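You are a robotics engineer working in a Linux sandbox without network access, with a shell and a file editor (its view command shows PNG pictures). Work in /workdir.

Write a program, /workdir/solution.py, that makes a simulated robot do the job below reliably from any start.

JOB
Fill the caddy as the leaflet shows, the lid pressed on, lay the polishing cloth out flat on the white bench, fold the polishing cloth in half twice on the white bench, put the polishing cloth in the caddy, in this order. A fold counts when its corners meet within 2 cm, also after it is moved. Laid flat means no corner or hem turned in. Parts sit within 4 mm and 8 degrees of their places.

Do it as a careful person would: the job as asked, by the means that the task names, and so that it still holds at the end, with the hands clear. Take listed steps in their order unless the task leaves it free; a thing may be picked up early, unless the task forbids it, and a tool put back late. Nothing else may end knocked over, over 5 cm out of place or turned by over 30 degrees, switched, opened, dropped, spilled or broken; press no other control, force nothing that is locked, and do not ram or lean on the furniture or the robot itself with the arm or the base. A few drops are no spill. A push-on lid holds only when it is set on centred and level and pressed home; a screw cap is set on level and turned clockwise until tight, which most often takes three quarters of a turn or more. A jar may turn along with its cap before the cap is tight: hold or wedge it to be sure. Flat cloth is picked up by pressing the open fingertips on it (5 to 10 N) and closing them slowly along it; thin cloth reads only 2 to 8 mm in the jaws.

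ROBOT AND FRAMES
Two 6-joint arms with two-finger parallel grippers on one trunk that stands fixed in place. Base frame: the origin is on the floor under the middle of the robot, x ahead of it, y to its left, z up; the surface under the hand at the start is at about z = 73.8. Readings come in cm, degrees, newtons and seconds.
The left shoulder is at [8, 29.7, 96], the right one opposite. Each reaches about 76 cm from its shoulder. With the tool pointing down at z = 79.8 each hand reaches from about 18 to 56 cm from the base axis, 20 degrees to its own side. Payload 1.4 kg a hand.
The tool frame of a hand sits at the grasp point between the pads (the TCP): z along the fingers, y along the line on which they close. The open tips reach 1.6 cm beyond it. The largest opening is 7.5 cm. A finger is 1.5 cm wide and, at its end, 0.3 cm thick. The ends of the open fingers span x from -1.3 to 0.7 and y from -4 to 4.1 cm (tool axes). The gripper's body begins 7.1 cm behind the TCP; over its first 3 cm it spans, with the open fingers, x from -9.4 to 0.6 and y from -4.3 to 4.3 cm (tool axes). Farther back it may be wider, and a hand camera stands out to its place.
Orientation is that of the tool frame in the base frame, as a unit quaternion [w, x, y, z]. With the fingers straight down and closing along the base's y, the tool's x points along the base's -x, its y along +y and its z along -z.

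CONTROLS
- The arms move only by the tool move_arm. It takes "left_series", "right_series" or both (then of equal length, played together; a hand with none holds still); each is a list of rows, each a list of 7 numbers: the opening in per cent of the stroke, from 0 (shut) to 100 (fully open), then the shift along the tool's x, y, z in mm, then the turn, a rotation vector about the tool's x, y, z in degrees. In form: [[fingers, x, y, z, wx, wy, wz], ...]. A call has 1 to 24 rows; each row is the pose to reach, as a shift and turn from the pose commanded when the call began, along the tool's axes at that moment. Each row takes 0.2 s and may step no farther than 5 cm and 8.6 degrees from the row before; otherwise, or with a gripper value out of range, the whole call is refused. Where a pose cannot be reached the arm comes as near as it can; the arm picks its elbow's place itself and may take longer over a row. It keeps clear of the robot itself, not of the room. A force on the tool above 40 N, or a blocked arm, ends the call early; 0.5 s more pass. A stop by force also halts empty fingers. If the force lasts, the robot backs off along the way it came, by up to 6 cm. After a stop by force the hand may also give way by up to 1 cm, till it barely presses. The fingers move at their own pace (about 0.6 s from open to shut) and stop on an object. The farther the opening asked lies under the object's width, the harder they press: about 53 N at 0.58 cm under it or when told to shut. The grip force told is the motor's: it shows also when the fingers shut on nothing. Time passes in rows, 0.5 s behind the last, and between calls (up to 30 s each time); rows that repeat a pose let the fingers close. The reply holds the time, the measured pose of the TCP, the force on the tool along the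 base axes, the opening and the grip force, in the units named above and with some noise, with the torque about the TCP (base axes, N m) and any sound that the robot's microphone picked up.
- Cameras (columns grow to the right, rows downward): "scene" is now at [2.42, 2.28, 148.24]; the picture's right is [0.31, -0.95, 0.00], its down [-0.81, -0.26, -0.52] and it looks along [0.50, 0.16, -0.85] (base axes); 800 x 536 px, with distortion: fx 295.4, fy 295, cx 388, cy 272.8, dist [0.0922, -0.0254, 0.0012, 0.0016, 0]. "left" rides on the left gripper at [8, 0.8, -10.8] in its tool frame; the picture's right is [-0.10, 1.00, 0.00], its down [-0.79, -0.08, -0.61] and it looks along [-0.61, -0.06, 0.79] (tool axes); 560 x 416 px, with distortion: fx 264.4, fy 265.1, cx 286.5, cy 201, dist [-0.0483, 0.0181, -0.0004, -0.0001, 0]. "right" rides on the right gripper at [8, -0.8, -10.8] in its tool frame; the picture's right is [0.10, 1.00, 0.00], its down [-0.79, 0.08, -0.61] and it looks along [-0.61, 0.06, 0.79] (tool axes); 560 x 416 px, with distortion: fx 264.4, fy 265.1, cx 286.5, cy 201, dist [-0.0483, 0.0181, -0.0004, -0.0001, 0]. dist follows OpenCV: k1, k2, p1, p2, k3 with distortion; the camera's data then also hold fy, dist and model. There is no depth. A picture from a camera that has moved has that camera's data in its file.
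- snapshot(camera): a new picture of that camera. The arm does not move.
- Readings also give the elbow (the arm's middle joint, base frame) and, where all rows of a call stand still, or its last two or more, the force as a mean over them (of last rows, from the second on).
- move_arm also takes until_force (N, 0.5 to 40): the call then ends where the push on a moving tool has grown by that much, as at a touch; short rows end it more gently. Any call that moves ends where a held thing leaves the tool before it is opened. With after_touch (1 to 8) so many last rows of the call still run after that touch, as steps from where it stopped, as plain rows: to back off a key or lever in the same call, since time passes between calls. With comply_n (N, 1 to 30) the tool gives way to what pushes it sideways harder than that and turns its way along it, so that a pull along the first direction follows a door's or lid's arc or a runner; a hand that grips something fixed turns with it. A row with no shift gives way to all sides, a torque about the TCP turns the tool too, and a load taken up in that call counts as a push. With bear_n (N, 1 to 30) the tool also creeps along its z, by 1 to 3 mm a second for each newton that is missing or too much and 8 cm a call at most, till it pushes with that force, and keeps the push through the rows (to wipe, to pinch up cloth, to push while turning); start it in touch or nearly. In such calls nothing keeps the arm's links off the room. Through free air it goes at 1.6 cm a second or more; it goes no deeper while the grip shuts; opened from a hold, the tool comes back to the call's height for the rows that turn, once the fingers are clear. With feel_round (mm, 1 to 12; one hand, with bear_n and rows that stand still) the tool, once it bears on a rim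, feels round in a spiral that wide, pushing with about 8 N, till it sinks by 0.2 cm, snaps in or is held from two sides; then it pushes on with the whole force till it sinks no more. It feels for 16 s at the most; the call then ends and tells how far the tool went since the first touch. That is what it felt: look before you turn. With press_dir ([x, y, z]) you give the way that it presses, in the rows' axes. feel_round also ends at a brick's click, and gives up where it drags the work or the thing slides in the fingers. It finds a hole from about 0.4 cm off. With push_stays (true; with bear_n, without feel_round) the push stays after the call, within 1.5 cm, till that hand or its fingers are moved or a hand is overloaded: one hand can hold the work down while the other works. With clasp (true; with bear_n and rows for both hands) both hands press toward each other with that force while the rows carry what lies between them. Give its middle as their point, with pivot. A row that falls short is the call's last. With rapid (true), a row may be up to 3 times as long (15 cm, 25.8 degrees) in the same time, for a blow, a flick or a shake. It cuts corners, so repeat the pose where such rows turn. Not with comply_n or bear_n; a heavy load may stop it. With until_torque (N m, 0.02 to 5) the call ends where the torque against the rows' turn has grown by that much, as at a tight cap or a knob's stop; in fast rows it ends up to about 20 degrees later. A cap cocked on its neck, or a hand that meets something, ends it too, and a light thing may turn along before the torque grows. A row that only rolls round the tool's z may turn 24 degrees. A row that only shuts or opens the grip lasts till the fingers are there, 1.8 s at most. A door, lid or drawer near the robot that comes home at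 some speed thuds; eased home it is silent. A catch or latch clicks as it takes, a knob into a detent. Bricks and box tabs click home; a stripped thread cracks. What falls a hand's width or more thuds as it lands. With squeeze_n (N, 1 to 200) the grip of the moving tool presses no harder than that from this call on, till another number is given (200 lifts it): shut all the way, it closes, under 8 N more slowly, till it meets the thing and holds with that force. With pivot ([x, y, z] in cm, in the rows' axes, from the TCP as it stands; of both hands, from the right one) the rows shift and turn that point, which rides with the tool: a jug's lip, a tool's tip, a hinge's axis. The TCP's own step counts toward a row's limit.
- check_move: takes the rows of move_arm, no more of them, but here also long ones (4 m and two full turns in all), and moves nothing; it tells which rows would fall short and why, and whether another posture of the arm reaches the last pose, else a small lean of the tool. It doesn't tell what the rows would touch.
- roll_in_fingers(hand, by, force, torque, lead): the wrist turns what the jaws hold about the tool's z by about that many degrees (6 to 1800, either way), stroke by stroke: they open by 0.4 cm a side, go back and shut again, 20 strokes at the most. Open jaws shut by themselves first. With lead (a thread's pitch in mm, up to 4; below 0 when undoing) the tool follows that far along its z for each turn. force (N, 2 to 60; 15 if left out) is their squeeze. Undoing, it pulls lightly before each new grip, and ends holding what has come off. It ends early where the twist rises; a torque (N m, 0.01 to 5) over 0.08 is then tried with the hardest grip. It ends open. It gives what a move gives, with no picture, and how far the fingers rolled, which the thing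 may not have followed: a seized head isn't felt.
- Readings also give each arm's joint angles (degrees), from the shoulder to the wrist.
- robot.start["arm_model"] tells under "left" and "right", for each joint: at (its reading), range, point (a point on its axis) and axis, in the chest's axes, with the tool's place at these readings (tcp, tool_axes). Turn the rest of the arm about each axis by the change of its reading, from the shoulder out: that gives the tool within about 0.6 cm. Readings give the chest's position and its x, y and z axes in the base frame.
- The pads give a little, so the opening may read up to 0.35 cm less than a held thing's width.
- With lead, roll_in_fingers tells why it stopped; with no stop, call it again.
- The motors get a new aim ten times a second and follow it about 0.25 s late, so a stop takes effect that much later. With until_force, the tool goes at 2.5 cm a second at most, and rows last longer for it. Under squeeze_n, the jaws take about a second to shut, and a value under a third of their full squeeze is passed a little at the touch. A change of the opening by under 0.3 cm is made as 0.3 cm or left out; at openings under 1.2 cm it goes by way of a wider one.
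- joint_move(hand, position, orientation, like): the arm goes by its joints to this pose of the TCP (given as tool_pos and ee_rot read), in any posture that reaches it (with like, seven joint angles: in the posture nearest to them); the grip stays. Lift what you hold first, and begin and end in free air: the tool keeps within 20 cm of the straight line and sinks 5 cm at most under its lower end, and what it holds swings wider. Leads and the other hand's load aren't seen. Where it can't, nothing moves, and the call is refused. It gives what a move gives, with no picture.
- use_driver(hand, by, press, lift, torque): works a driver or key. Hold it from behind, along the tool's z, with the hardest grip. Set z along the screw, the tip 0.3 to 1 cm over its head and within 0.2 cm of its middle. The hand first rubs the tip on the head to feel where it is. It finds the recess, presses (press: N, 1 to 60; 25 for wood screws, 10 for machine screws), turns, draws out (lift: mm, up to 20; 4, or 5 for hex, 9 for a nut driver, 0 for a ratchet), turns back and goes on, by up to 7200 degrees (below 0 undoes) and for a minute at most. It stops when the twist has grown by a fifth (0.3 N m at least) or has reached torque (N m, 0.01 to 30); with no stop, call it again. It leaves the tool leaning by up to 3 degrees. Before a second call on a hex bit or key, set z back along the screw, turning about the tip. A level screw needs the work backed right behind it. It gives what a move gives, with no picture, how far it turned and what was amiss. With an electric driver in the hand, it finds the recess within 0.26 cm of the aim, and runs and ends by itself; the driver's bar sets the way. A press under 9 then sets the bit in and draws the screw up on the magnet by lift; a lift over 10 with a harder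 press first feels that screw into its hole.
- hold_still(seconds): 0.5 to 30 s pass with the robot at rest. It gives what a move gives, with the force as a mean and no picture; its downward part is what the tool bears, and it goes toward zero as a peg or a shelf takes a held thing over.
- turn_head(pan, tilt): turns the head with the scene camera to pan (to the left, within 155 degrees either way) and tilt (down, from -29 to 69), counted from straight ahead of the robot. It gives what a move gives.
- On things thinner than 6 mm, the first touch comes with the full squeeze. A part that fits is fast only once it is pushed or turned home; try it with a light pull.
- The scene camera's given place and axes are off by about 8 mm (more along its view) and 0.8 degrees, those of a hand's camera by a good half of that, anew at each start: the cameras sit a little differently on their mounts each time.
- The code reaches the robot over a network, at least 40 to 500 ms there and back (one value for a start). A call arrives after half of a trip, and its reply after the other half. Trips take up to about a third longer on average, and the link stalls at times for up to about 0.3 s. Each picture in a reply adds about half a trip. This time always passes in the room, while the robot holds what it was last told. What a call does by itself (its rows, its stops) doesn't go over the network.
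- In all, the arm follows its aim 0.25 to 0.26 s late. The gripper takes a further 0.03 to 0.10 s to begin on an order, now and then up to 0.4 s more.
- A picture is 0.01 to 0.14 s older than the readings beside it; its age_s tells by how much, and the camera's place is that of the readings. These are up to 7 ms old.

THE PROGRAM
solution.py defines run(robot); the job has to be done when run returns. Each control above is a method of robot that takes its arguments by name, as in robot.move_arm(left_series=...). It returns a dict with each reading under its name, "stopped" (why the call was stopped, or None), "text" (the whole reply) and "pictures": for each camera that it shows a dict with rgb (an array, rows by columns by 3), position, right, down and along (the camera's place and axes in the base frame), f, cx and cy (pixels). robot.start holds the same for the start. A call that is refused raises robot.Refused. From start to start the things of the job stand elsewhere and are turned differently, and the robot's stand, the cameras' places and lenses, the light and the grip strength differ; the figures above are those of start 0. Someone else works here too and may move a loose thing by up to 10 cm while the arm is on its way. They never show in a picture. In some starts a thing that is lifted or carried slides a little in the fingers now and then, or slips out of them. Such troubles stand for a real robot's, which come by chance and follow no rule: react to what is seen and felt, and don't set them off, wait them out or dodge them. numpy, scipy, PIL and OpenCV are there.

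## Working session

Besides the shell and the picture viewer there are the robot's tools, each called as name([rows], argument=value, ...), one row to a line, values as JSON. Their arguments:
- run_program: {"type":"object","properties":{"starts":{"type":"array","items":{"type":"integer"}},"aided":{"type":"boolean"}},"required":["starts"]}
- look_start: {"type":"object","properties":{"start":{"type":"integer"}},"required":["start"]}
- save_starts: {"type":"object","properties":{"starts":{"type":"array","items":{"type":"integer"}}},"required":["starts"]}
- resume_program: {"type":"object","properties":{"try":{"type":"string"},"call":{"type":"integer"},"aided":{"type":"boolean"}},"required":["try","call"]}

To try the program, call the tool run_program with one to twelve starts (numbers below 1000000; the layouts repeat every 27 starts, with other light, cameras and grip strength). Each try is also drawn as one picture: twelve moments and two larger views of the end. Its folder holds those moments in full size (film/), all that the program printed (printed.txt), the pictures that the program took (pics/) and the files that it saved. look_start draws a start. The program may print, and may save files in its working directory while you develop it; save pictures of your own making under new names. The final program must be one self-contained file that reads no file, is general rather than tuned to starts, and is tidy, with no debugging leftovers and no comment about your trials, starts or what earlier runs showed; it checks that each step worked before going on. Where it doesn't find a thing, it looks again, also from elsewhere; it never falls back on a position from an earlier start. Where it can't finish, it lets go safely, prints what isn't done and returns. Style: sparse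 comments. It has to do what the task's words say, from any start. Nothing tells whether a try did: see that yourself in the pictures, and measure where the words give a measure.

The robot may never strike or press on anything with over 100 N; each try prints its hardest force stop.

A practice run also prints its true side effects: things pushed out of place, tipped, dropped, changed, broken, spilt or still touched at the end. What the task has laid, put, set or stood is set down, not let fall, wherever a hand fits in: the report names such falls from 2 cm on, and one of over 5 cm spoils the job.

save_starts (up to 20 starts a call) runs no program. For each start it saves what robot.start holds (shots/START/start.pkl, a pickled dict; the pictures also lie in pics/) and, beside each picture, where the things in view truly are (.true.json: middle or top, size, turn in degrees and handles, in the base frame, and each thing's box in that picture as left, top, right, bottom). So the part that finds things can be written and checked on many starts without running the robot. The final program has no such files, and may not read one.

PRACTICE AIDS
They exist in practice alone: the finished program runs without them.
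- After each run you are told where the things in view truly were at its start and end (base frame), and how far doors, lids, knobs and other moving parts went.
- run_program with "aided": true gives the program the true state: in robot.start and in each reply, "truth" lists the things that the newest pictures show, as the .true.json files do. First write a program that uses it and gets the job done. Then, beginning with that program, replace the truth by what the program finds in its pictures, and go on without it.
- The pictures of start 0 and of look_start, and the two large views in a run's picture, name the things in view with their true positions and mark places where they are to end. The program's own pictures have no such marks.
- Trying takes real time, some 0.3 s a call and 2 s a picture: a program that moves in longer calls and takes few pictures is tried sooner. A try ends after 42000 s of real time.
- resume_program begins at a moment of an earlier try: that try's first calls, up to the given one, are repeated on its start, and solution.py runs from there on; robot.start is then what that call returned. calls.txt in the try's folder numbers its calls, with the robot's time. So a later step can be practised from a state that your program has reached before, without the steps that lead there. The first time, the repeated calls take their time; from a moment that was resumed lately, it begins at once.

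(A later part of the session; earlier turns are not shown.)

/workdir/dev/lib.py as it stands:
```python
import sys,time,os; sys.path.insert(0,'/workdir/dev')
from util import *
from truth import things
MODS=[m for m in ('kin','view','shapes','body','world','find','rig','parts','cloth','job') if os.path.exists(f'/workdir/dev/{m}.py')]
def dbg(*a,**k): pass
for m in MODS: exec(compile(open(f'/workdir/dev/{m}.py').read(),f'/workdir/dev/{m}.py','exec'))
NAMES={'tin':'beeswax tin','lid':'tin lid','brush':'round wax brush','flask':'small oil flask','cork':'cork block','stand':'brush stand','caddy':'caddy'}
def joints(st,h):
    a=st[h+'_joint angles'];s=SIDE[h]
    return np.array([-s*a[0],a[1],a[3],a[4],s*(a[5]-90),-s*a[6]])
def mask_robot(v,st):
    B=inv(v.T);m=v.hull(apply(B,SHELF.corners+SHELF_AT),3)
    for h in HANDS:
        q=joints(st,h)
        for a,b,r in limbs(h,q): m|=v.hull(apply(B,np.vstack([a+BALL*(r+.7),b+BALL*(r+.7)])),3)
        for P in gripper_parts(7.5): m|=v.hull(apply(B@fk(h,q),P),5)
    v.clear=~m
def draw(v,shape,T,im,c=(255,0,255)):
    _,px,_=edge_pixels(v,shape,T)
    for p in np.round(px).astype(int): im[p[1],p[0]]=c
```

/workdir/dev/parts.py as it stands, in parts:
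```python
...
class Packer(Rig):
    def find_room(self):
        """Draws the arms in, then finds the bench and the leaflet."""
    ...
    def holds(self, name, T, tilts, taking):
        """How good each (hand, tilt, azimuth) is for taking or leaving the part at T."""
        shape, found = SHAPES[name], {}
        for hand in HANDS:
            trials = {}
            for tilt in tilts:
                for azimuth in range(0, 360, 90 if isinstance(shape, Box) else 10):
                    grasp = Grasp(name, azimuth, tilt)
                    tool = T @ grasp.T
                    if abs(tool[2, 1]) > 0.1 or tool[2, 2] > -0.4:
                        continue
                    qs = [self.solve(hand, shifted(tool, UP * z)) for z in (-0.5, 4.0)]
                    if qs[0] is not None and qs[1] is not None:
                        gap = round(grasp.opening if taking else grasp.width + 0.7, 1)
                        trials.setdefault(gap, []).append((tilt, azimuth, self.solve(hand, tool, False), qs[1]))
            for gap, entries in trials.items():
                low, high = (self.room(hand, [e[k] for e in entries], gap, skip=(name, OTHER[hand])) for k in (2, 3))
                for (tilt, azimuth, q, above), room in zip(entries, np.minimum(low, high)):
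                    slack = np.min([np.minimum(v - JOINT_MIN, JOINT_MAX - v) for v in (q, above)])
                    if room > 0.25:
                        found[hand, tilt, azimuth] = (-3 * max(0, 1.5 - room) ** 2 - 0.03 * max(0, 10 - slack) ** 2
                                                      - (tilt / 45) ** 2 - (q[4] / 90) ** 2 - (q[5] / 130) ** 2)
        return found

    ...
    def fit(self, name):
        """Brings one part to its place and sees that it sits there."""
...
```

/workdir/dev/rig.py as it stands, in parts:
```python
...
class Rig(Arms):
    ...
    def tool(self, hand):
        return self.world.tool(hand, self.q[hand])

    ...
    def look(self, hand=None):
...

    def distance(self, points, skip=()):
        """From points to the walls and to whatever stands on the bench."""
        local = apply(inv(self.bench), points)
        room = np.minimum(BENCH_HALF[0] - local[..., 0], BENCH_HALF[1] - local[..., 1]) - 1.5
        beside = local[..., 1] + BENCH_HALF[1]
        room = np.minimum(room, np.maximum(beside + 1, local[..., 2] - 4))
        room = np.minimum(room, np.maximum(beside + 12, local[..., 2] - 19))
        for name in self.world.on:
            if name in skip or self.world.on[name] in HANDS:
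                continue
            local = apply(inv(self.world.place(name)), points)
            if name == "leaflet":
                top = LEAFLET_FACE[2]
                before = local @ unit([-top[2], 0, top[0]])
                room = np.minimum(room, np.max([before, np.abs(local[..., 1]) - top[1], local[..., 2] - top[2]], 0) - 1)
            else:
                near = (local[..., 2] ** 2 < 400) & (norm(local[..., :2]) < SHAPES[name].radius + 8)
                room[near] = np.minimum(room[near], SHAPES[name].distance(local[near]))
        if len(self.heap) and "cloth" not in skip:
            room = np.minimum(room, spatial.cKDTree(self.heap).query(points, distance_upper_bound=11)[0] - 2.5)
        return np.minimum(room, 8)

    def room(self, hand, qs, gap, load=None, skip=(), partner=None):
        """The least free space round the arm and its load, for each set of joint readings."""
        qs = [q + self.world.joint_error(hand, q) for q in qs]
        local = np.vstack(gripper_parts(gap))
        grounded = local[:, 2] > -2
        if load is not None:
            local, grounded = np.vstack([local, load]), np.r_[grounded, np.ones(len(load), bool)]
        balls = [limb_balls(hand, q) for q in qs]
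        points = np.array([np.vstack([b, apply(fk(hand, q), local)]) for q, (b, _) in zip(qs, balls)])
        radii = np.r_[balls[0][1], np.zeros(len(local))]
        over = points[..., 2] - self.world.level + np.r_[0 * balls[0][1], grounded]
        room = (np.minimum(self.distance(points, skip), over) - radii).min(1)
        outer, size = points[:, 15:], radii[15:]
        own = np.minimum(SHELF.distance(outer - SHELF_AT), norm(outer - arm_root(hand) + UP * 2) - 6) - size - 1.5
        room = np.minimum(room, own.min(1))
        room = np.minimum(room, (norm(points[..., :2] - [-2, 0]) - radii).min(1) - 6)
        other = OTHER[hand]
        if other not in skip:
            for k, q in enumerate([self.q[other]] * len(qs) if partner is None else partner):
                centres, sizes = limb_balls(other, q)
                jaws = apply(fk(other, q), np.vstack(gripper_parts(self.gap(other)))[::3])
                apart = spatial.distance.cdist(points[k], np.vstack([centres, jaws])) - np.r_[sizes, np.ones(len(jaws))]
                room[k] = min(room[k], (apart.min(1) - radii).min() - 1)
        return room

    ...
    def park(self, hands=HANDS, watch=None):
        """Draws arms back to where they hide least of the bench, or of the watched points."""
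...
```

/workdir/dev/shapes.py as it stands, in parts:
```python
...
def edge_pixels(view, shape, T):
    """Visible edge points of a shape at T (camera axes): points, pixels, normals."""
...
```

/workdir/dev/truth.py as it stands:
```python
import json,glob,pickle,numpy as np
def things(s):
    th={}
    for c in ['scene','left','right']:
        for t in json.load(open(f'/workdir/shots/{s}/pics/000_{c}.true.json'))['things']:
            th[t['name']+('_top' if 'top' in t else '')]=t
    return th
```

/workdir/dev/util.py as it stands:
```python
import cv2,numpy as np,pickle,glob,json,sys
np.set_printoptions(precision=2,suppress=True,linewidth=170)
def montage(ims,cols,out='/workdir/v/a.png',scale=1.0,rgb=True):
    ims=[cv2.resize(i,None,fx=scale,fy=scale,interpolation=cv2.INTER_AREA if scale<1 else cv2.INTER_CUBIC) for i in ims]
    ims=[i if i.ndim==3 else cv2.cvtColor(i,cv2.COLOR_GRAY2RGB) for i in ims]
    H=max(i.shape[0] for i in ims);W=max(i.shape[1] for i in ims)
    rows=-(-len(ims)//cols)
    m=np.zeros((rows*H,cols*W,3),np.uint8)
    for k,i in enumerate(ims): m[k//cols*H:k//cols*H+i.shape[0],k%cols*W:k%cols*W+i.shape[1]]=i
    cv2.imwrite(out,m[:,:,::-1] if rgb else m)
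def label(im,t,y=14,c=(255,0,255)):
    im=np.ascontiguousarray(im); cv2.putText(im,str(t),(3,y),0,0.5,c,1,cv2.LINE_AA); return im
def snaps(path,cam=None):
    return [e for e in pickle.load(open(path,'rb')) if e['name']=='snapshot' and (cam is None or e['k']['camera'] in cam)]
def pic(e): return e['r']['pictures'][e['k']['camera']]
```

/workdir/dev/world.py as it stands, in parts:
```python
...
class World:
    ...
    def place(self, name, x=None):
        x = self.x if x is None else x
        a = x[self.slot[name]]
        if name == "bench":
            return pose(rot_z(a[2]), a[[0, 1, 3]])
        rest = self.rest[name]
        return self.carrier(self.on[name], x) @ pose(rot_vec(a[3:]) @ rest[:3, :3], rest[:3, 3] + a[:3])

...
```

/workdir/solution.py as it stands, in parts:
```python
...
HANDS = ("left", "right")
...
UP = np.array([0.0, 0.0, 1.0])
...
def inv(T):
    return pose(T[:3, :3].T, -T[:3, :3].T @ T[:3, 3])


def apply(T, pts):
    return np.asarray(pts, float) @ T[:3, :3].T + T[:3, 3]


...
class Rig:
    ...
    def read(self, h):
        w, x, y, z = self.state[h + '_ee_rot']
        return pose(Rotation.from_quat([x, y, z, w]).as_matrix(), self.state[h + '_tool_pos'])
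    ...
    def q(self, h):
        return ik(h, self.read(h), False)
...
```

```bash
    mask = np.uint8((cv2.blur(colour_maps(view)["cloth"], (3, 3)) > 0.5) & bare)
    count, labels, stats, _ = cv2.connectedComponentsWithStats(mask)
    return labels == 1 + np.argmax(stats[1:, cv2.CC_STAT_AREA]) if count > 1 else mask > 0


def heap_points(view, bench, bare):
    """Points in the crumpled cloth, to keep clear of."""
    grid = plane_grid(bench @ pose(p=UP * 2), BENCH_HALF, 1.5).reshape(-1, 3)
    mask = ndimage.binary_erosion(cloth_mask(view, bare), iterations=3)
    return grid[sample(np.float32(mask), view.project(grid)) > 0.5]
E
cat > dev/t6.py <<'E'
from lib import *
def fake(s):
    d=pickle.load(open(f'/workdir/shots/{s}/start.pkl','rb'));th=things(s)
    class R: start=d
    r=Packer.__new__(Packer);Arms.__init__(r,R);r.world=w=World({});w.q=r.q;tb=th['white bench_top']
    w.reset('bench',[*tb['top'][:2],tb['yaw']+90,tb['top'][2]],[.1]*4)
    for n,N in NAMES.items():
        if N in th: w.put(n,pose(rot_z(th[N]['yaw']*(n in('caddy','cork','stand'))),[*th[N]['centre'][:2],w.level]))
    if 'stand' not in w.on: w.put('stand',r.bench@pose(p=[-7,-13,0]))
    w.put('leaflet',r.bench@pose(p=[10,-7,0]))
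    c=np.array(th['polishing cloth']['centre']) if 'polishing cloth' in th else None
    r.heap=np.zeros((0,3)) if c is None else c+np.random.default_rng(0).uniform(-1,1,(40,3))*[7,4,0]
    return r
if __name__=='__main__':
  def dbg(k,*a):
    global out
    if k=='plan':
        b=a[2];out+=' | %s %.1f'%(a[1],b[0])+(' %s t%d%s'%(b[1][0],b[2].tilt,' RELAY' if b[4] is not None else '') if len(b)>2 else ' (%d,%d)'%a[3:5])
  import lib;lib.dbg=dbg
  for s in map(int,sys.argv[1:]):
    r=fake(s);out='';t=time.time()
    if 'caddy' not in r.world.on: print(s,'no caddy');continue
    for n in PARTS:
        if n in r.world.on:
            try: r.plan(n)
            except Trouble as e: pass
        r.world.put(n,r.seat(n),on='caddy')
    print(s,out,'%.0fs'%(time.time()-t))
E
cd dev && python t6.py $(seq 0 26) 29 44 45 53
```

```text
0  | tin -4.0 l t34 | lid -3.4 l t34 | brush -0.6 r t24 | flask -3.8 l t24 RELAY | cork -2.8 r t24 3s
1  | tin -3.3 r t24 | lid -3.4 r t34 | brush -2.4 r t49 | flask -0.2 r t0 | cork -2.4 r t12 1s
2  | tin -2.4 r t0 | lid -2.3 r t0 | brush -0.2 r t12 | flask -1.2 r t-12 | cork -5.5 r t-24 3s
3  | tin -2.5 r t0 | lid -4.4 r t42 | brush -0.0 r t0 | flask -1.3 r t24 | cork -2.3 r t0 1s
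4  | tin -2.6 r t0 | lid -3.4 r t34 | brush -0.1 r t12 | flask -1.8 r t34 | cork -2.2 r t12 1s
5  | tin -2.4 r t0 | lid -4.4 r t42 | brush -0.1 r t12 | flask -1.5 r t24 | cork -4.5 l t34 1s
6  | tin -2.4 r t0 | lid -2.3 r t0 | brush -0.1 r t12 | flask -1.4 r t24 | cork -2.5 r t12 1s
7  | tin -6.5 l t24 RELAY | lid -5.5 l t0 RELAY | brush -4.9 l t42 RELAY | flask -1.7 r t34 | cork -2.8 r t24 8s
8  | tin -2.4 r t0 | lid -2.8 r t24 | brush -1.2 r t34 | flask -0.4 r t0 | cork -4.3 l t42 1s
9  | tin -3.3 r t24 | lid -4.3 r t42 | brush -1.1 r t34 | flask -2.5 r t42 | cork -3.8 r t34 1s
10  | tin -2.4 r t0 | lid -2.4 r t12 | brush -0.1 r t12 | flask -0.2 r t0 | cork -2.8 r t24 1s
11  | tin -3.3 r t24 | lid -2.3 r t0 | brush -0.6 r t24 | flask -0.3 r t0 | cork -2.2 r t12 1s
12  | tin -4.0 r t34 | lid -6.2 l t24 RELAY | brush -4.9 l t42 RELAY | flask -2.3 r t42 | cork -3.7 r t34 5s
13  | tin -4.7 l t42 | lid -3.4 r t34 | brush -0.6 r t24 | flask -1.8 r t34 | cork -2.8 r t24 1s
14  | tin -3.3 r t24 | lid -2.8 r t24 | brush -1.1 r t34 | flask -1.8 r t34 | cork -2.9 r t24 1s
15  | tin -3.3 r t24 | lid -2.5 r t12 | brush -0.1 r t12 | flask -1.9 r t34 | cork -2.3 r t0 1s
16  | tin -3.3 r t24 | lid -2.3 r t0 | brush -1.7 l t42 | flask -1.5 l t34 | cork -2.9 l t24 1s
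17  | tin -8.6 l t34 RELAY | lid -inf (0,4) | brush -2.4 r t49 | flask -4.5 r t49 | cork -5.2 r t49 4s
18  | tin -2.7 r t12 | lid -2.4 r t12 | brush -0.1 r t12 | flask -0.3 r t0 | cork -2.2 r t12 1s
19  | tin -3.3 r t24 | lid -2.4 r t12 | brush -1.1 r t34 | flask -0.6 r t12 | cork -2.5 r t12 1s
20  | tin -4.7 r t42 | lid -3.4 r t34 | brush -1.7 r t42 | flask -6.4 l t49 RELAY | cork -3.6 r t34 3s
21  | tin -5.0 l t24 RELAY | lid -2.8 r t24 | brush -0.6 r t24 | flask -0.3 r t0 | cork -2.2 r t12 4s
22  | tin -3.3 r t24 | lid -2.4 r t0 | brush -0.0 r t0 | flask -0.3 r t0 | cork -5.7 l t42 RELAY 3s
23  | tin -2.4 r t0 | lid -2.3 r t0 | brush -0.6 r t24 | flask -0.5 r t0 | cork -2.2 r t0 1s
24  | tin -5.0 r t42 | lid -2.8 r t24 | brush -0.6 r t24 | flask -1.7 r t34 | cork -3.0 r t24 4s
25  | tin -4.7 r t42 | lid -4.1 l t42 | brush -1.7 r t42 | flask -5.0 l t0 RELAY | cork -6.3 l t12 RELAY 5s
26  | tin -2.4 r t0 | lid -2.6 r t0 | brush -0.1 r t12 | flask -2.7 r t-24 | cork -2.1 r t0 1s
29  | tin -2.4 r t0 | lid -2.3 r t0 | brush -0.2 r t12 | flask -1.2 r t-12 | cork -4.7 r t-24 1s
44  | tin -8.6 l t34 RELAY | lid -inf (0,4) | brush -2.4 r t49 | flask -4.5 r t49 | cork -5.2 r t49 4s
45  | tin -2.7 r t12 | lid -2.4 r t12 | brush -0.1 r t12 | flask -0.3 r t0 | cork -2.2 r t12 1s
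53  | tin -2.4 r t0 | lid -2.6 r t0 | brush -0.1 r t12 | flask -3.0 r t-24 | cork -2.1 r t0 1s
```

```bash
cd /workdir && python - <<'E'
s=open('dev/rig.py').read()
s=s.replace('''    def distance(self, points, skip=()):''','''    def distance(self, points, skip=(), low=0.0):''')
s=s.replace('''            else:
                near = (local''','''            else:
                local[..., 2] += low * (name == "caddy")
                near = (local''')
s=s.replace('''        over = points[..., 2] - self.world.level + np.r_[0 * balls[0][1], grounded]
        room = (np.minimum(self.distance(points, skip), over) - radii).min(1)''','''        low = 1.3 * np.r_[0 * balls[0][1], grounded]
        room = (np.minimum(self.distance(points, skip, low), points[..., 2] - self.world.level + low) - radii).min(1)''')
open('dev/rig.py','w').write(s)
s=open('dev/parts.py').read()
s=s.replace('''                low, high = (self.room(hand, [e[k] for e in entries], gap, skip=(name, OTHER[hand])) for k in (2, 3))''','''                skip = [name, OTHER[hand]] + ["tin"] * (name == "lid" and not taking)
                low, high = (self.room(hand, [e[k] for e in entries], gap, skip=skip) for k in (2, 3))''')
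open('dev/parts.py','w').write(s)
E
cat > dev/debug.py <<'E'


import time as _time, pickle as _pickle, os as _os, traceback as _tb
np.set_printoptions(precision=2, suppress=True, linewidth=200)
_N = {'tin':'beeswax tin','lid':'tin lid','brush':'round wax brush','flask':'small oil flask','cork':'cork block','stand':'brush stand','caddy':'caddy','cloth':'polishing cloth'}
class _D:
    log = None; calls = 0; truth = {}; clock = 0; replies = []; last = {}; notes = []
class Spy:
    def __init__(self, robot):
        self.r = robot; self.start = robot.start; self.Refused = robot.Refused; self.note(robot.start, 'start', {})
    def note(self, r, name, k):
        t = r.get('truth')
        for x in ((t['things'] if isinstance(t, dict) else t) if t else []):
            _D.truth[x['name'] + ('_top' if 'top' in x else '')] = x
        _D.clock = r.get('clock', _D.clock); _D.last = r
        slim = {a: b for a, b in r.items() if a not in ('pictures', 'text')}
        slim['pictures'] = {c: {a: b for a, b in p.items() if a != 'rgb'} for c, p in r.get('pictures', {}).items()}
        _D.replies.append((name, k, slim))
        odd = {a: b for a, b in slim.items() if b and not a.startswith(('left_', 'right_', 'chest', 'head', 'clock', 'truth', 'pictures', 'arm_model')) and 'joints allow' not in a}
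        if odd: say('  !', name, odd)
    def __getattr__(self, name):
        def f(**k):
            r = getattr(self.r, name)(**k); _D.calls += 1; self.note(r, name, k); return r
        return f
def say(*a):
    if _D.log is None: _D.log = open('log.txt', 'w')
    print('%d %.0fs' % (_D.calls, _D.clock), *[('%.2f' % x if isinstance(x, float) else x) for x in a], file=_D.log, flush=True)
def _err(rig, name):
    t = _D.truth.get(_N.get(name))
    if t is None or name not in rig.world.on: return ''
    return 'err %s' % (apply(rig.world.place(name), UP * SHAPES[name].height / 2) - t['centre'])
def dbg(kind, rig, *a):
    if kind == 'follow':
        paths, why = a
        say('    follow', *['%s n%d %s' % (h[0], len(p), rig.q[h] - p[-1][0]) for h, p in paths.items()], why or '')
    elif kind == 'look':
        a[0].n = _D.calls
        _D.replies[-1][2]['view'] = dict(T=a[0].T, white=getattr(a[0], 'white', None), q=dict(rig.q), bench=rig.bench if 'bench' in rig.world.slot else None, tools={h: rig.tool(h) for h in HANDS}, gaps={h: rig.gap(h) for h in HANDS}, clear=np.packbits(a[0].clear), things={n: rig.world.place(n) for n in rig.world.on})
    elif kind == 'observe':
        view, name, support = a
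        say('   obs', view.hand, name, float(support), _err(rig, name))
        if support < 0.62:
            im = view.rgb.copy(); im[~view.clear] //= 2
            for p in np.round(edge_pixels(view, SHAPES[name], inv(view.T) @ rig.world.place(name))[1]).astype(int): im[p[1]:p[1] + 2, p[0]:p[0] + 2] = (255, 0, 255)
            cv2.imwrite('o%03d_%s.jpg' % (view.n, name), im[:, :, ::-1])
    elif kind == 'track': say('  track', a[0].hand, a[1], float(a[2]), a[3] is not None and a[3][:3, 3], a[3] is not None and a[3][2, 2] < .9 and 'LYING')
    elif kind == 'route': say('   route', a[0], a[1], float(a[2]), a[3])
    elif kind == 'plan':
        b = a[1]; say('PLAN', a[0], float(b[0]), *((b[1], b[2].tilt, b[2].azimuth, b[3], b[4] is not None and b[4][:3, 3]) if len(b) > 2 else a[2:]))
    elif kind == 'at': say('  at', a[1], (rig.tool(a[0]) - a[2])[:3, 3], rig.state[a[0] + '_wrist_force'])
    elif kind == 'align': say('  align', *a)
    elif kind == 'say': say('  ', a[1], rig.tool(a[0])[:3, 3], rig.gap(a[0]), rig.state[a[0] + '_wrist_force'])
    elif kind == 'slip': say('SLIP', a[0]); _D.notes.append('%d:%s' % (_D.calls, a[0]))
    elif kind == 'stage':
        say('STAGE', *a); _D.notes.append('%s@%d' % (a[0], _D.calls))
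        _pickle.dump({k: v for k, v in rig.__dict__.items() if k not in ('robot', 'state')}, open('state_%s.pkl' % a[0], 'wb'))
    elif kind == 'image': cv2.imwrite('c%03d_%s.jpg' % (_D.calls, a[0]), a[1][:, :, ::-1])
    elif 'dbg_' + kind in globals(): globals()['dbg_' + kind](rig, *a)
    else: say(kind, *a)
_run = run
def run(robot):
    t = _time.time()
    try:
        _run(Spy(robot))
    except Exception:
        say(_tb.format_exc()); print(_tb.format_exc()[-500:])
    print(' '.join(_D.notes)[-400:], 'real %.0fs' % (_time.time() - t))
    _pickle.dump(_D.replies, open('replies.pkl', 'wb'))
E
cat > dev/build.py <<'E'
import sys,re,os
mods=['kin','view','shapes','body','world','find','rig','parts']+[m for m in ('outline','cloth') if os.path.exists(f'/workdir/dev/{m}.py')]
final=sys.argv[1]=='final'
src=''.join(open(f'/workdir/dev/{m}.py').read() for m in mods+(['job'] if final else sys.argv[1:]+['debug']))
if final: src=re.sub(r'(?m)^ *dbg\(.*\n','',src)
compile(src,'solution.py','exec')
open('/workdir/solution.py','w').write(src);print(src.count('\n'),'lines')
E
sed -i "s/'parts','cloth','job'/'parts','outline','cloth','job'/" dev/lib.py
cat > dev/p1.py <<'E'


def run(robot):
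    rig = Packer(robot)
    rig.find_room()
    for name in PARTS:
        rig.fit(name)
        dbg("stage", rig, name)
    rig.park()
    rig.look()
    dbg("stage", rig, "filled")
E
python dev/build.py p1
```

```text
1679 lines
```

run_program(starts=[6,3], aided=true)

```text
start 6: the program ran to its end; ended at 45 s after 39 calls; force stops 0; side effects: none; picture: runs/009_start6/film.png
truly, at the start (base frame, cm): caddy middle [41.1, -39.0, 76.3], turned -96.0 degrees; beeswax tin middle [47.1, -10.5, 77.0], turned -134.0 degrees; round wax brush middle [55.7, -23.1, 80.3], turned -132.0 degrees; small oil flask middle [50.2, 0.3, 79.0], turned -85.0 degrees; cork block middle [42.8, 7.1, 77.2], turned 31.0 degrees; tin lid middle [31.5, -5.5, 75.4], turned 1.0 degrees; polishing cloth middle [41.5, 18.8, 76.9], its own corners [[45.2, 16.0, 74.9], [50.5, 23.3, 75.0], [39.0, 19.3, 80.3], [30.4, 14.9, 74.9]], 26% lying open; white bench top [58.0, -11.7, 74.8], turned -102.0 degrees; caddy top [37.1, -38.6, 75.4], turned -96.0 degrees; brush stand middle [48.6, -23.0, 76.0], turned -102.0 degrees
truly, at the end (base frame, cm): caddy middle [41.1, -39.0, 76.3], turned -96.0 degrees; beeswax tin middle [52.5, -33.0, 77.6], turned -166.0 degrees; round wax brush middle [55.7, -23.1, 80.3], turned -132.0 degrees; small oil flask middle [50.2, 0.3, 79.0], turned -85.0 degrees; cork block middle [42.8, 7.1, 77.2], turned 31.0 degrees; tin lid middle [31.5, -5.5, 75.4], turned 1.0 degrees; polishing cloth middle [41.5, 18.8, 76.9], its own corners [[45.2, 16.0, 74.9], [50.5, 23.3, 75.0], [39.0, 19.3, 80.3], [30.4, 14.9, 74.9]], 26% lying open; white bench top [58.0, -11.7, 74.8], turned -102.0 degrees; caddy top [37.1, -38.6, 75.4], turned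 -96.0 degrees; brush stand middle [48.6, -23.0, 76.0], turned -102.0 degrees; leaflet middle [78.9, -17.9, 88.1], turned -98.0 degrees
~~^^^^^^^^^^^^
  File "solution.py", line 1608, in run
    dbg("stage", rig, name)
    ~~~^^^^^^^^^^^^^^^^^^^^
  File "solution.py", line 1667, in dbg
    _pickle.dump({k: v for k, v in rig.__dict__.items() if k not in ('robot', 'state')}, open('state_%s.pkl' % a[0], 'wb'))
    ~~~~~~~~~~~~^^^^^^^^^^^^^^^^^^^^^^^^^^^^^^^^^^^^^^^^^^^^^^^^^^^^^^^^^^^^^^^^^^^^^^^^^^^^^^^^^^^^^^^^^^^^^^^^^^^^^^^^^^^
_pickle.PicklingError: Can't pickle <class '<run_path>.World'>: import of module '<run_path>' failed

tin@39 real 46s

start 3: the program ran to its end; ended at 52 s after 40 calls; force stops 0; side effects: none; picture: runs/009_start3/film.png
truly, at the start (base frame, cm): caddy middle [38.9, -30.1, 74.5], turned -96.0 degrees; beeswax tin middle [38.7, -8.6, 75.2], turned 177.0 degrees; round wax brush middle [37.3, -0.1, 78.5], turned -103.0 degrees; small oil flask middle [54.3, -4.5, 77.2], turned -39.0 degrees; cork block middle [45.6, -13.1, 75.4], turned -171.0 degrees; tin lid middle [63.9, 1.7, 73.6], turned 84.0 degrees; polishing cloth middle [48.8, 32.1, 75.2], its own corners [[54.7, 28.9, 73.1], [58.0, 35.3, 74.0], [48.8, 36.9, 77.3], [39.2, 24.1, 73.2]], 19% lying open; white bench top [60.6, -2.1, 73.0], turned -96.0 degrees; caddy top [34.9, -29.7, 73.6], turned -96.0 degrees; brush stand middle [52.3, -14.2, 74.2], turned -96.0 degrees
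truly, at the end (base frame, cm): caddy middle [38.9, -30.1, 74.5], turned -96.0 degrees; beeswax tin middle [50.2, -23.9, 75.8], turned 172.0 degrees; round wax brush middle [37.3, -0.1, 78.5], turned -103.0 degrees; small oil flask middle [54.3, -4.5, 77.2], turned -39.0 degrees; cork block middle [45.6, -13.1, 75.4], turned -171.0 degrees; tin lid middle [63.9, 1.7, 73.6], turned 84.0 degrees; polishing cloth middle [48.8, 32.1, 75.2], its own corners [[54.7, 28.9, 73.1], [58.0, 35.3, 74.0], [48.8, 36.9, 77.3], [39.2, 24.1, 73.2]], 19% lying open; white bench top [60.6, -2.1, 73.0], turned -96.0 degrees; caddy top [34.9, -29.7, 73.6], turned -96.0 degrees; brush stand middle [52.3, -14.2, 74.2], turned -96.0 degrees; leaflet middle [80.5, -0.7, 86.3], turned -91.0 degrees
~~^^^^^^^^^^^^
  File "solution.py", line 1608, in run
    dbg("stage", rig, name)
    ~~~^^^^^^^^^^^^^^^^^^^^
  File "solution.py", line 1667, in dbg
    _pickle.dump({k: v for k, v in rig.__dict__.items() if k not in ('robot', 'state')}, open('state_%s.pkl' % a[0], 'wb'))
    ~~~~~~~~~~~~^^^^^^^^^^^^^^^^^^^^^^^^^^^^^^^^^^^^^^^^^^^^^^^^^^^^^^^^^^^^^^^^^^^^^^^^^^^^^^^^^^^^^^^^^^^^^^^^^^^^^^^^^^^
_pickle.PicklingError: Can't pickle <class '<run_path>.World'>: import of module '<run_path>' failed

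tin@40 real 54s
```

```bash
cd /workdir && python - <<'E'
s=open('dev/debug.py').read()
s=s.replace("_pickle.dump({k: v for k, v in rig.__dict__.items()","_pickle.dump({k: v.__dict__ if k == 'world' else v for k, v in rig.__dict__.items()")
open('dev/debug.py','w').write(s)
E
python dev/build.py p1; grep -v "route" runs/009_start3/log.txt | cut -c1-110
```

```text
1679 lines
3 4s     follow l n9 [-3.15 -0.48 -0.06  0.56  3.4  -2.3 ] r n10 [-2.48 -0.09 -0.45  0.56  1.77 -1.69] 
4 4s    obs None bench 0.83 
5 4s   track None caddy 0.93 [ 39.4  -29.4   73.88] False
5 4s    obs None caddy 0.95 err [0.52 0.67 0.88]
5 4s   track None tin 0.74 [38.95 -7.95 73.88] False
5 4s    obs None tin 0.81 err [0.24 0.65 0.88]
5 4s   track None lid 0.93 [64.2   2.65 73.88] False
5 4s    obs None lid 0.96 err [0.27 0.96 0.83]
5 4s   track None brush 0.82 [37.36  0.55 73.88] False
5 4s    obs None brush 0.90 err [-0.24  0.64  0.87]
5 4s   track None flask 0.88 [54.67 -3.66 73.87] False
5 4s    obs None flask 0.97 err [0.39 0.84 0.8 ]
5 4s   track None cork 0.85 [ 46.   -12.42  73.85] False
5 4s    obs None cork 0.90 err [0.34 0.7  0.83]
5 4s   track None stand 0.80 [ 52.73 -13.45  73.83] False
5 4s    obs None stand 1.00 err [0.4  0.77 0.83]
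5 4s PLAN tin -0.03 right 0 10 90 False
6 13s     follow r n17 [-0.11  0.37 -0.37 -0.25  0.26 -0.1 ] 
7 13s    obs right brush 0.86 err [-0.63  0.43  0.65]
7 13s    obs right tin 0.76 err [-0.16  0.63  0.5 ]
8 15s     follow r n4 [ 0.1   0.56 -0.65  0.53  0.1  -0.34] 
9 15s    obs right brush 0.79 err [-0.48  0.36  0.61]
9 15s    obs right tin 0.68 err [-0.31  0.58  0.57]
10 18s     follow r n4 [-0.03  0.28 -0.3   0.23  0.04  0.13] 
10 18s   at grasp [ 0.01  0.   -0.07] [-0.2, -0.5, 1.3]
12 21s     follow r n3 [-0.14  0.83 -0.3  -0.33 -0.15 -0.02] 
13 21s    obs right tin 0.74 err [-0.21  0.48  0.69]
14 24s     follow r n9 [-0.07  0.11  0.27  0.14 -0.18  0.08] 
15 24s    obs right tin 0.78 err [-0.35 -0.12  0.55]
15 24s    obs right caddy 0.98 err [-0.3   0.32  0.54]
16 26s     follow r n4 [ 0.11  0.59 -0.15 -0.02  0.05 -0.06] 
17 26s    obs right tin 0.83 err [-0.38  0.42  0.71]
17 26s    obs right caddy 0.96 err [-0.35  0.31  0.48]
17 26s   align tin [-0.22  0.01 -0.43 -0.02  0.82  0.19]
18 28s     follow r n2 [ 0.08  0.55  0.13 -0.29 -0.22  0.23] 
19 28s    obs right tin 0.89 err [-0.52  0.33  0.65]
19 28s    obs right caddy 0.95 err [-0.41  0.32  0.5 ]
19 28s   align tin [-0.07  0.01 -0.5  -0.31  0.46 -0.09]
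20 30s     follow r n2 [ 0.06  0.3   0.18 -0.21  0.02  0.03] 
21 30s    obs right tin 0.88 err [-0.58  0.38  0.66]
21 30s    obs right caddy 0.96 err [-0.43  0.32  0.5 ]
21 30s   align tin [-0.14 -0.   -0.29 -0.07  0.43  0.02]
22 32s     follow r n2 [ 0.02  0.37  0.02  0.04  0.03 -0.  ] 
23 32s    obs right tin 0.91 err [-0.64  0.36  0.68]
23 32s    obs right caddy 0.96 err [-0.46  0.32  0.5 ]
23 32s   align tin [-0.16 -0.01 -0.27 -0.06  0.51  0.03]
24 33s     follow r n2 [-0.03  0.04  0.22 -0.21  0.02 -0.07] 
25 33s    obs right tin 0.82 err [-0.65  0.32  0.63]
25 33s    obs right caddy 0.96 err [-0.46  0.32  0.5 ]
25 33s   align tin [-0.03 -0.02 -0.13  0.02  0.1  -0.02]
26 35s     follow r n4 [ 0.23 -0.29 -1.14  0.84 -0.01 -0.1 ] 
27 35s    obs right tin 0.86 err [-0.63  0.56  0.49]
27 35s    obs right caddy 0.97 err [-0.46  0.32  0.5 ]
27 35s   align tin in [ 0.33  0.08  2.48  0.03 -0.48  0.09]
28 37s     follow r n2 [ 0.02 -0.08  0.21  0.23 -0.09  0.14] 
29 38s     follow r n2 [-0.17  0.27 -0.68  0.15  0.17 -0.03] 
30 38s    obs right tin 0.82 err [-0.62  0.24  0.81]
30 38s    obs right caddy 0.98 err [-0.47  0.31  0.45]
31 40s     follow r n4 [ 0.18 -0.23 -0.61  0.47  0.01  0.31] 
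32 40s    obs right tin 0.81 err [-0.6   0.46  0.53]
32 40s    obs right caddy 0.98 err [-0.48  0.33  0.44]
32 40s   align tin [ 0.17  0.11  0.48  0.04 -0.3  -0.23]
33 42s     follow r n2 [-0.11 -0.15 -0.19  0.16 -0.13 -0.22] 
34 42s    obs right tin 0.84 err [-0.57  0.27  0.58]
34 42s    obs right caddy 0.97 err [-0.49  0.3   0.44]
34 42s   align tin [ 0.08 -0.02  0.21  0.01 -0.18  0.15]
35 45s     follow r n5 [-0.   -0.48  0.17  0.25 -0.03  0.07] 
36 45s    obs right tin 0.94 err [-0.6   0.35  0.53]
36 45s    obs right caddy 0.96 err [-0.48  0.3   0.43]
36 45s   align tin in [-0.04 -0.01  2.01 -0.01 -0.37  0.02]
37 48s     follow r n7 [ 0.03 -0.53  0.47  0.27  0.07  0.25] 
39 52s     follow r n6 [-0.1  -0.39  0.1  -0.17 -0.04  0.13] 
40 52s    obs right caddy 0.97 err [-0.49  0.3   0.38]
40 52s    obs right tin 0.80 err [-0.45  0.27  0.31]
40 52s   align tin seated [-0.01 -0.05 -0.07  0.83 -0.94 90.  ]
40 52s STAGE tin
40 52s Traceback (most recent call last):
  File "solution.py", line 1675, in run
    _run(Spy(robot))
    ~~~~^^^^^^^^^^^^
  File "solution.py", line 1608, in run
    dbg("stage", rig, name)
    ~~~^^^^^^^^^^^^^^^^^^^^
  File "solution.py", line 1667, in dbg
    _pickle.dump({k: v for k, v in rig.__dict__.items() if k not in ('robot', 'state')}, open('state_%s.pkl' %
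    ~~~~~~~~~~~~^^^^^^^^^^^^^^^^^^^^^^^^^^^^^^^^^^^^^^^^^^^^^^^^^^^^^^^^^^^^^^^^^^^^^^^^^^^^^^^^^^^^^^^^^^^^^^
_pickle.PicklingError: Can't pickle <class '<run_path>.World'>: import of module '<run_path>' failed
```

run_program(starts=[6,3,7], aided=true)

```text
start 6: the program ran to its end; ended at 89 s after 67 calls; force stops 0; side effects: wk lid is still touched; picture: runs/010_start6/film.png
truly, at the start (base frame, cm): caddy middle [41.1, -39.0, 76.3], turned -96.0 degrees; beeswax tin middle [47.1, -10.5, 77.0], turned -134.0 degrees; round wax brush middle [55.7, -23.1, 80.3], turned -132.0 degrees; small oil flask middle [50.2, 0.3, 79.0], turned -85.0 degrees; cork block middle [42.8, 7.1, 77.2], turned 31.0 degrees; tin lid middle [31.5, -5.5, 75.4], turned 1.0 degrees; polishing cloth middle [41.5, 18.8, 76.9], its own corners [[45.2, 16.0, 74.9], [50.5, 23.3, 75.0], [39.0, 19.3, 80.3], [30.4, 14.9, 74.9]], 26% lying open; white bench top [58.0, -11.7, 74.8], turned -102.0 degrees; caddy top [37.1, -38.6, 75.4], turned -96.0 degrees; brush stand middle [48.6, -23.0, 76.0], turned -102.0 degrees
truly, at the end (base frame, cm): caddy middle [41.2, -38.9, 76.3], turned -96.0 degrees; beeswax tin middle [23.0, -42.5, 98.1], turned 161.0 degrees; round wax brush middle [55.4, -17.4, 76.0], turned -174.0 degrees; small oil flask middle [50.2, 0.3, 79.0], turned -85.0 degrees; cork block middle [42.8, 7.1, 77.2], turned 31.0 degrees; tin lid middle [22.0, -41.8, 99.5], turned -96.0 degrees; polishing cloth middle [41.5, 18.8, 76.9], its own corners [[45.2, 16.0, 74.9], [50.5, 23.3, 75.0], [39.0, 19.3, 80.3], [30.4, 14.9, 74.9]], 26% lying open; white bench top [58.0, -11.7, 74.8], turned -102.0 degrees; caddy top [37.3, -38.5, 75.4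], turned -96.0 degrees; brush stand middle [48.6, -23.0, 76.0], turned -102.0 degrees; sawdust sack middle [16.9, -81.1, 84.0]
Traceback (most recent call last):
  File "solution.py", line 1675, in run
    _run(Spy(robot))
    ~~~~^^^^^^^^^^^^
  File "solution.py", line 1607, in run
    rig.fit(name)
    ~~~~~~~^^^^^^
  File "solution.py", line 1583, in fit
    hand, grasp, turn, relay = self.plan(name)
                               ~~~~~~~~~^^^^^^
  File "solution.py", line 1368, in plan
    raise Trouble(f"no hand can bring the {name} to its place")
<run_path>.Trouble: no hand can bring the brush to its place

tin@38 lid@63 65:the brush wasn't where it had been seen real 92s

start 3: the program ran to its end; ended at 140 s after 89 calls; force stops 1, the hardest at 44 N; side effects: none; picture: runs/010_start3/film.png
truly, at the start (base frame, cm): caddy middle [38.9, -30.1, 74.5], turned -96.0 degrees; beeswax tin middle [38.7, -8.6, 75.2], turned 177.0 degrees; round wax brush middle [37.3, -0.1, 78.5], turned -103.0 degrees; small oil flask middle [54.3, -4.5, 77.2], turned -39.0 degrees; cork block middle [45.6, -13.1, 75.4], turned -171.0 degrees; tin lid middle [63.9, 1.7, 73.6], turned 84.0 degrees; polishing cloth middle [48.8, 32.1, 75.2], its own corners [[54.7, 28.9, 73.1], [58.0, 35.3, 74.0], [48.8, 36.9, 77.3], [39.2, 24.1, 73.2]], 19% lying open; white bench top [60.6, -2.1, 73.0], turned -96.0 degrees; caddy top [34.9, -29.7, 73.6], turned -96.0 degrees; brush stand middle [52.3, -14.2, 74.2], turned -96.0 degrees
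truly, at the end (base frame, cm): caddy middle [39.5, -30.0, 74.5], turned -96.0 degrees; beeswax tin middle [50.8, -24.0, 75.8], turned 173.0 degrees; round wax brush middle [37.3, -0.1, 78.5], turned -103.0 degrees; small oil flask middle [54.3, -4.5, 77.2], turned -39.0 degrees; cork block middle [45.6, -13.1, 75.4], turned -171.0 degrees; tin lid middle [50.0, -24.1, 78.2], turned 77.0 degrees; polishing cloth middle [48.8, 32.1, 75.2], its own corners [[54.7, 28.9, 73.1], [58.0, 35.3, 74.0], [48.8, 36.9, 77.3], [39.2, 24.1, 73.2]], 19% lying open; white bench top [60.6, -2.1, 73.0], turned -96.0 degrees; caddy top [35.5, -29.6, 73.6], turned -96.0 degrees; brush stand middle [52.3, -14.2, 74.2], turned -96.0 degrees; sawdust sack middle [26.7, -75.3, 82.2]
Traceback (most recent call last):
  File "solution.py", line 1675, in run
    _run(Spy(robot))
    ~~~~^^^^^^^^^^^^
  File "solution.py", line 1607, in run
    rig.fit(name)
    ~~~~~~~^^^^^^
  File "solution.py", line 1582, in fit
    self.survey(("caddy", name))
    ~~~~~~~~~~~^^^^^^^^^^^^^^^^^
  File "solution.py", line 1273, in survey
    raise Trouble(f"the {name} wasn't found")
<run_path>.Trouble: the lid wasn't found

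tin@40 real 122s

start 7: the program ran to its end; ended at 138 s after 42 calls; force stops 0; side effects: none; picture: runs/010_start7/film.png
truly, at the start (base frame, cm): caddy middle [53.3, -23.3, 76.4], turned -96.0 degrees; beeswax tin middle [61.7, 17.6, 77.1], turned 18.0 degrees; round wax brush middle [64.2, 10.0, 80.4], turned 146.0 degrees; small oil flask middle [54.2, 3.0, 79.1], turned -13.0 degrees; cork block middle [45.8, 9.5, 77.3], turned -10.0 degrees; tin lid middle [53.8, 25.2, 75.5], turned -84.0 degrees; polishing cloth middle [39.6, 37.1, 77.3], its own corners [[42.9, 33.4, 75.0], [48.8, 41.9, 75.8], [41.4, 41.6, 79.3], [27.8, 36.1, 75.1]], 20% lying open; white bench top [61.0, 10.1, 75.0], turned -82.0 degrees; caddy top [49.3, -22.9, 75.5], turned -96.0 degrees; brush stand middle [56.0, -3.8, 76.1], turned -82.0 degrees
truly, at the end (base frame, cm): caddy middle [53.3, -23.3, 76.4], turned -96.0 degrees; beeswax tin middle [61.7, 17.6, 77.1], turned 18.0 degrees; round wax brush middle [64.2, 10.0, 80.4], turned 146.0 degrees; small oil flask middle [54.2, 3.0, 79.1], turned -13.0 degrees; cork block middle [45.8, 9.5, 77.3], turned -10.0 degrees; tin lid middle [53.8, 25.2, 75.5], turned -84.0 degrees; polishing cloth middle [39.6, 37.1, 77.3], its own corners [[42.9, 33.4, 75.0], [48.8, 41.9, 75.8], [41.4, 41.6, 79.3], [27.8, 36.1, 75.1]], 20% lying open; white bench top [61.0, 10.1, 75.0], turned -82.0 degrees; caddy top [49.3, -22.9, 75.5], turned -96.0 degrees
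Traceback (most recent call last):
  File "solution.py", line 1675, in run
    _run(Spy(robot))
    ~~~~^^^^^^^^^^^^
  File "solution.py", line 1607, in run
    rig.fit(name)
    ~~~~~~~^^^^^^
  File "solution.py", line 1600, in fit
    raise Trouble(f"the {name} isn't in its place")
<run_path>.Trouble: the tin isn't in its place

8:the tin wasn't where it had been seen 12:the tin wasn't where it had been seen 16:the tin wasn't where it had been seen 20:the tin wasn't where it had been seen 24:the tin wasn't where it had been seen 28:the tin wasn't where it had been seen 32:the tin wasn't where it had been seen 36:the tin wasn't where it had been seen 40:the tin wasn't where it had been seen real 132s
```

```bash
cd /workdir && awk '$1>=52' runs/010_start6/log.txt | grep -v "route\|None\|File\|~" | cut -c1-150 | head -40; echo; awk '$1>=41&&$1<75' runs/010_start3/log.txt | grep -v "route\|None\|File\|~\|caddy" | cut -c1-150| head -50; echo;  awk '$1>=5&&$1<9' runs/010_start7/log.txt | grep -v "None\|File\|~" | cut -c1-250
```

```text
52 64s    obs right lid 0.96 err [-0.29  0.61 -0.69]
52 64s    obs right caddy 0.96 err [-0.34  0.53 -0.53]
52 64s    obs right tin 0.92 err [-0.45  0.62 -0.48]
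52 64s   align lid [ 0.04  0.01  0.19  0.29 -0.06 -0.27]
53 66s     follow r n5 [ 0.06 -0.48  0.64 -0.32  0.12 -0.03] 
53 66s    lid low [ 52.13 -32.22  80.32] 5.83 [-2.1, -0.7, 2.0]
54 68s   ! move_arm {'heard': 'snap'}
54 68s    lid pressed [ 52.24 -32.29  79.82] 5.83 [9.5, -1.7, 15.2]
56 72s     follow r n5 [ 0.26  1.78  5.44 -6.65 -0.24  0.02] 
58 74s     follow r n3 [ 0.08  0.86  0.64  0.33 -0.01 -0.18] 
59 76s     follow r n3 [ 0.18  0.68 -0.06  0.86 -0.12  0.04] 
60 78s    lid pressed again [ 52.31 -32.26  79.35] 5.80 [9.5, -0.8, 16.5]
60 78s   at press [-0.6   0.06 -1.72] [9.5, -0.8, 16.5]
61 80s     follow r n5 [ -0.11  -0.41  11.72 -10.3   -0.     0.1 ] 
63 81s    obs right caddy 0.83 err [-0.41  0.42 -0.6 ]
63 81s    obs right lid 0.87 err [-0.39  0.54 -0.73]
63 81s   align lid seated [  0.1   -0.13  -0.12  -0.32   0.59 -20.  ]
63 81s STAGE lid
63 81s PLAN brush -0.14 right 12 10 80 False
64 84s     follow r n7 [ 0.31 -2.82  6.69 -5.68 -0.24 -0.09] 
65 84s    obs right brush 0.21 err [-0.06 -5.    3.7 ]
65 84s   track right brush 0.80 [ 55.38 -21.65  75.05] LYING
65 84s    obs right brush 0.83 err [-0.37  1.   -0.61]
65 84s SLIP the brush wasn't where it had been seen
66 89s     follow r n15 [-1.37 -3.07  3.77 -1.64  1.57  0.04] 
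67 89s PLAN brush -inf 0 137
67 89s Traceback (most recent call last):
    _run(Spy(robot))
    rig.fit(name)
    hand, grasp, turn, relay = self.plan(name)
    raise Trouble(f"no hand can bring the {name} to its place")
<run_path>.Trouble: no hand can bring the brush to its place

41 56s     follow r n12 [ 0.05 -1.06  2.06 -1.29 -0.31 -0.1 ] 
42 56s    obs right lid 0.94 err [-0.34  0.61  0.08]
43 58s     follow r n3 [ 0.02  1.32  0.62 -0.51  0.03 -0.  ] 
44 58s    obs right lid 0.76 err [-0.42  0.62  0.01]
45 60s     follow r n3 [ 0.06  0.93 -2.05  1.04 -0.13  0.13] 
46 60s    obs right lid 0.96 err [-0.42  0.58  0.  ]
47 62s     follow r n4 [ 0.01 -0.3   1.31 -0.62  0.01 -0.31] 
48 63s     follow r n2 [-0.12  0.23 -1.38  0.96  0.05 -0.29] 
49 64s     follow r n2 [ 0.13  0.57 -0.73  0.57 -0.1   0.14] 
49 64s   at grasp [-0.16  0.06 -0.27] [9.8, 6.2, -2.5]
51 67s     follow r n3 [ 0.02 -1.06  1.52 -0.32 -0.35  0.02] 
52 67s    obs right lid 0.84 err [-0.42  0.59  0.03]
53 71s     follow r n12 [-0.01 -0.54 -0.27  0.56 -0.01  0.06] 
54 71s    obs right lid 0.79 err [-0.06  0.18 -0.03]
54 71s    obs right tin 0.79 err [-0.73  0.26  0.2 ]
55 74s     follow r n5 [-0.29 -0.42 -0.21 -0.    0.5   0.05] 
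56 74s    obs right lid 0.86 err [-0.2   0.33 -0.1 ]
56 74s    obs right tin 0.88 err [-0.74  0.26  0.23]
56 74s   align lid [ 0.33 -0.01  0.46  0.63 -0.77 -0.05]
57 76s     follow r n2 [ 0.14 -0.22  0.08  0.43 -0.08  0.13] 
58 76s    obs right lid 0.89 err [-0.27  0.42 -0.16]
58 76s    obs right tin 0.76 err [-0.76  0.32  0.23]
58 76s   align lid [-0.09 -0.1   0.06  0.01  0.13 -0.26]
59 77s     follow r n2 [-0.1  -0.02 -0.12  0.12  0.08 -0.29] 
60 77s    obs right lid 0.88 err [-0.18  0.37 -0.04]
60 77s    obs right tin 0.75 err [-0.77  0.34  0.25]
60 77s   align lid [ 0.03 -0.12  0.01 -0.1  -0.05  0.12]
61 79s     follow r n2 [ 0.11 -0.05  0.1  -0.07 -0.27  0.09] 
62 79s    obs right lid 0.85 err [-0.27  0.37 -0.07]
62 79s    obs right tin 0.63 err [-0.78  0.35  0.25]
62 79s   align lid [-0.02  0.03  0.01 -0.01 -0.1  -0.07]
63 81s     follow r n5 [-0.14 -0.74  0.15 -0.5   0.06 -0.11] 
63 81s    lid low [ 49.37 -23.83  79.6 ] 5.74 [-0.4, 0.8, 4.3]
64 84s    lid pressed [ 51.5  -23.6   78.49] 5.74 [-8.3, -1.4, 15.6]
65 85s   ! move_arm {'stopped': 'stopped in row 1 (right hand): the force on the tool passed its limit at 44 N (the readings are from after the stop);
66 87s   ! move_arm {'stops so far': '1, the hardest at 44 N'}
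66 87s     follow r n6 [ 0.03  0.55  0.11  0.56 -0.01 -0.02] 
67 88s   ! move_arm {'stops so far': '1, the hardest at 44 N'}
68 90s   ! move_arm {'stops so far': '1, the hardest at 44 N'}
68 90s     follow r n3 [ 0.02 -0.05 -0.2   0.51  0.05 -0.07] 
69 91s   ! move_arm {'stops so far': '1, the hardest at 44 N'}
69 91s     follow r n4 [ 0.01 -0.11  0.08  0.18  0.11  0.06] 
70 94s   ! move_arm {'stops so far': '1, the hardest at 44 N'}
70 94s    lid pressed again [ 54.2  -22.83  78.63] 0.00 [-1.7, -1.4, 9.3]
70 94s   at press [ 5.04  0.95 -1.37] [-1.7, -1.4, 9.3]
71 96s   ! move_arm {'stops so far': '1, the hardest at 44 N'}
71 96s     follow r n6 [-0.14  5.18 -2.73  9.85  0.11 -0.01] 
72 98s   ! move_arm {'stops so far': '1, the hardest at 44 N'}
73 98s    obs right lid 0.38 err [-0.25  0.36 -0.35]
73 98s   align lid seated [-0.   -0.    0.    0.04 -0.03  0.  ]

5 6s     follow l n2 [ 0.99  0.95  0.3  -0.12 -1.63  0.92] 
6 6s PLAN tin -3.72 left 24 340 -30 [33.8   0.31 74.37]
6 6s    route left 0 0.80 [2.6 2.6]
7 16s     follow l n21 [ 0.21 -0.22 -0.33 -0.08 -0.22 -0.16] 
8 16s    obs left tin 0.39 err [-0.21  0.37 -0.53]
8 16s   track left tin 0.33 [66.25 15.42 74.37] False
8 16s SLIP the tin wasn't where it had been seen
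8 16s    route left 0 0.80 [2.6 2.6]
```

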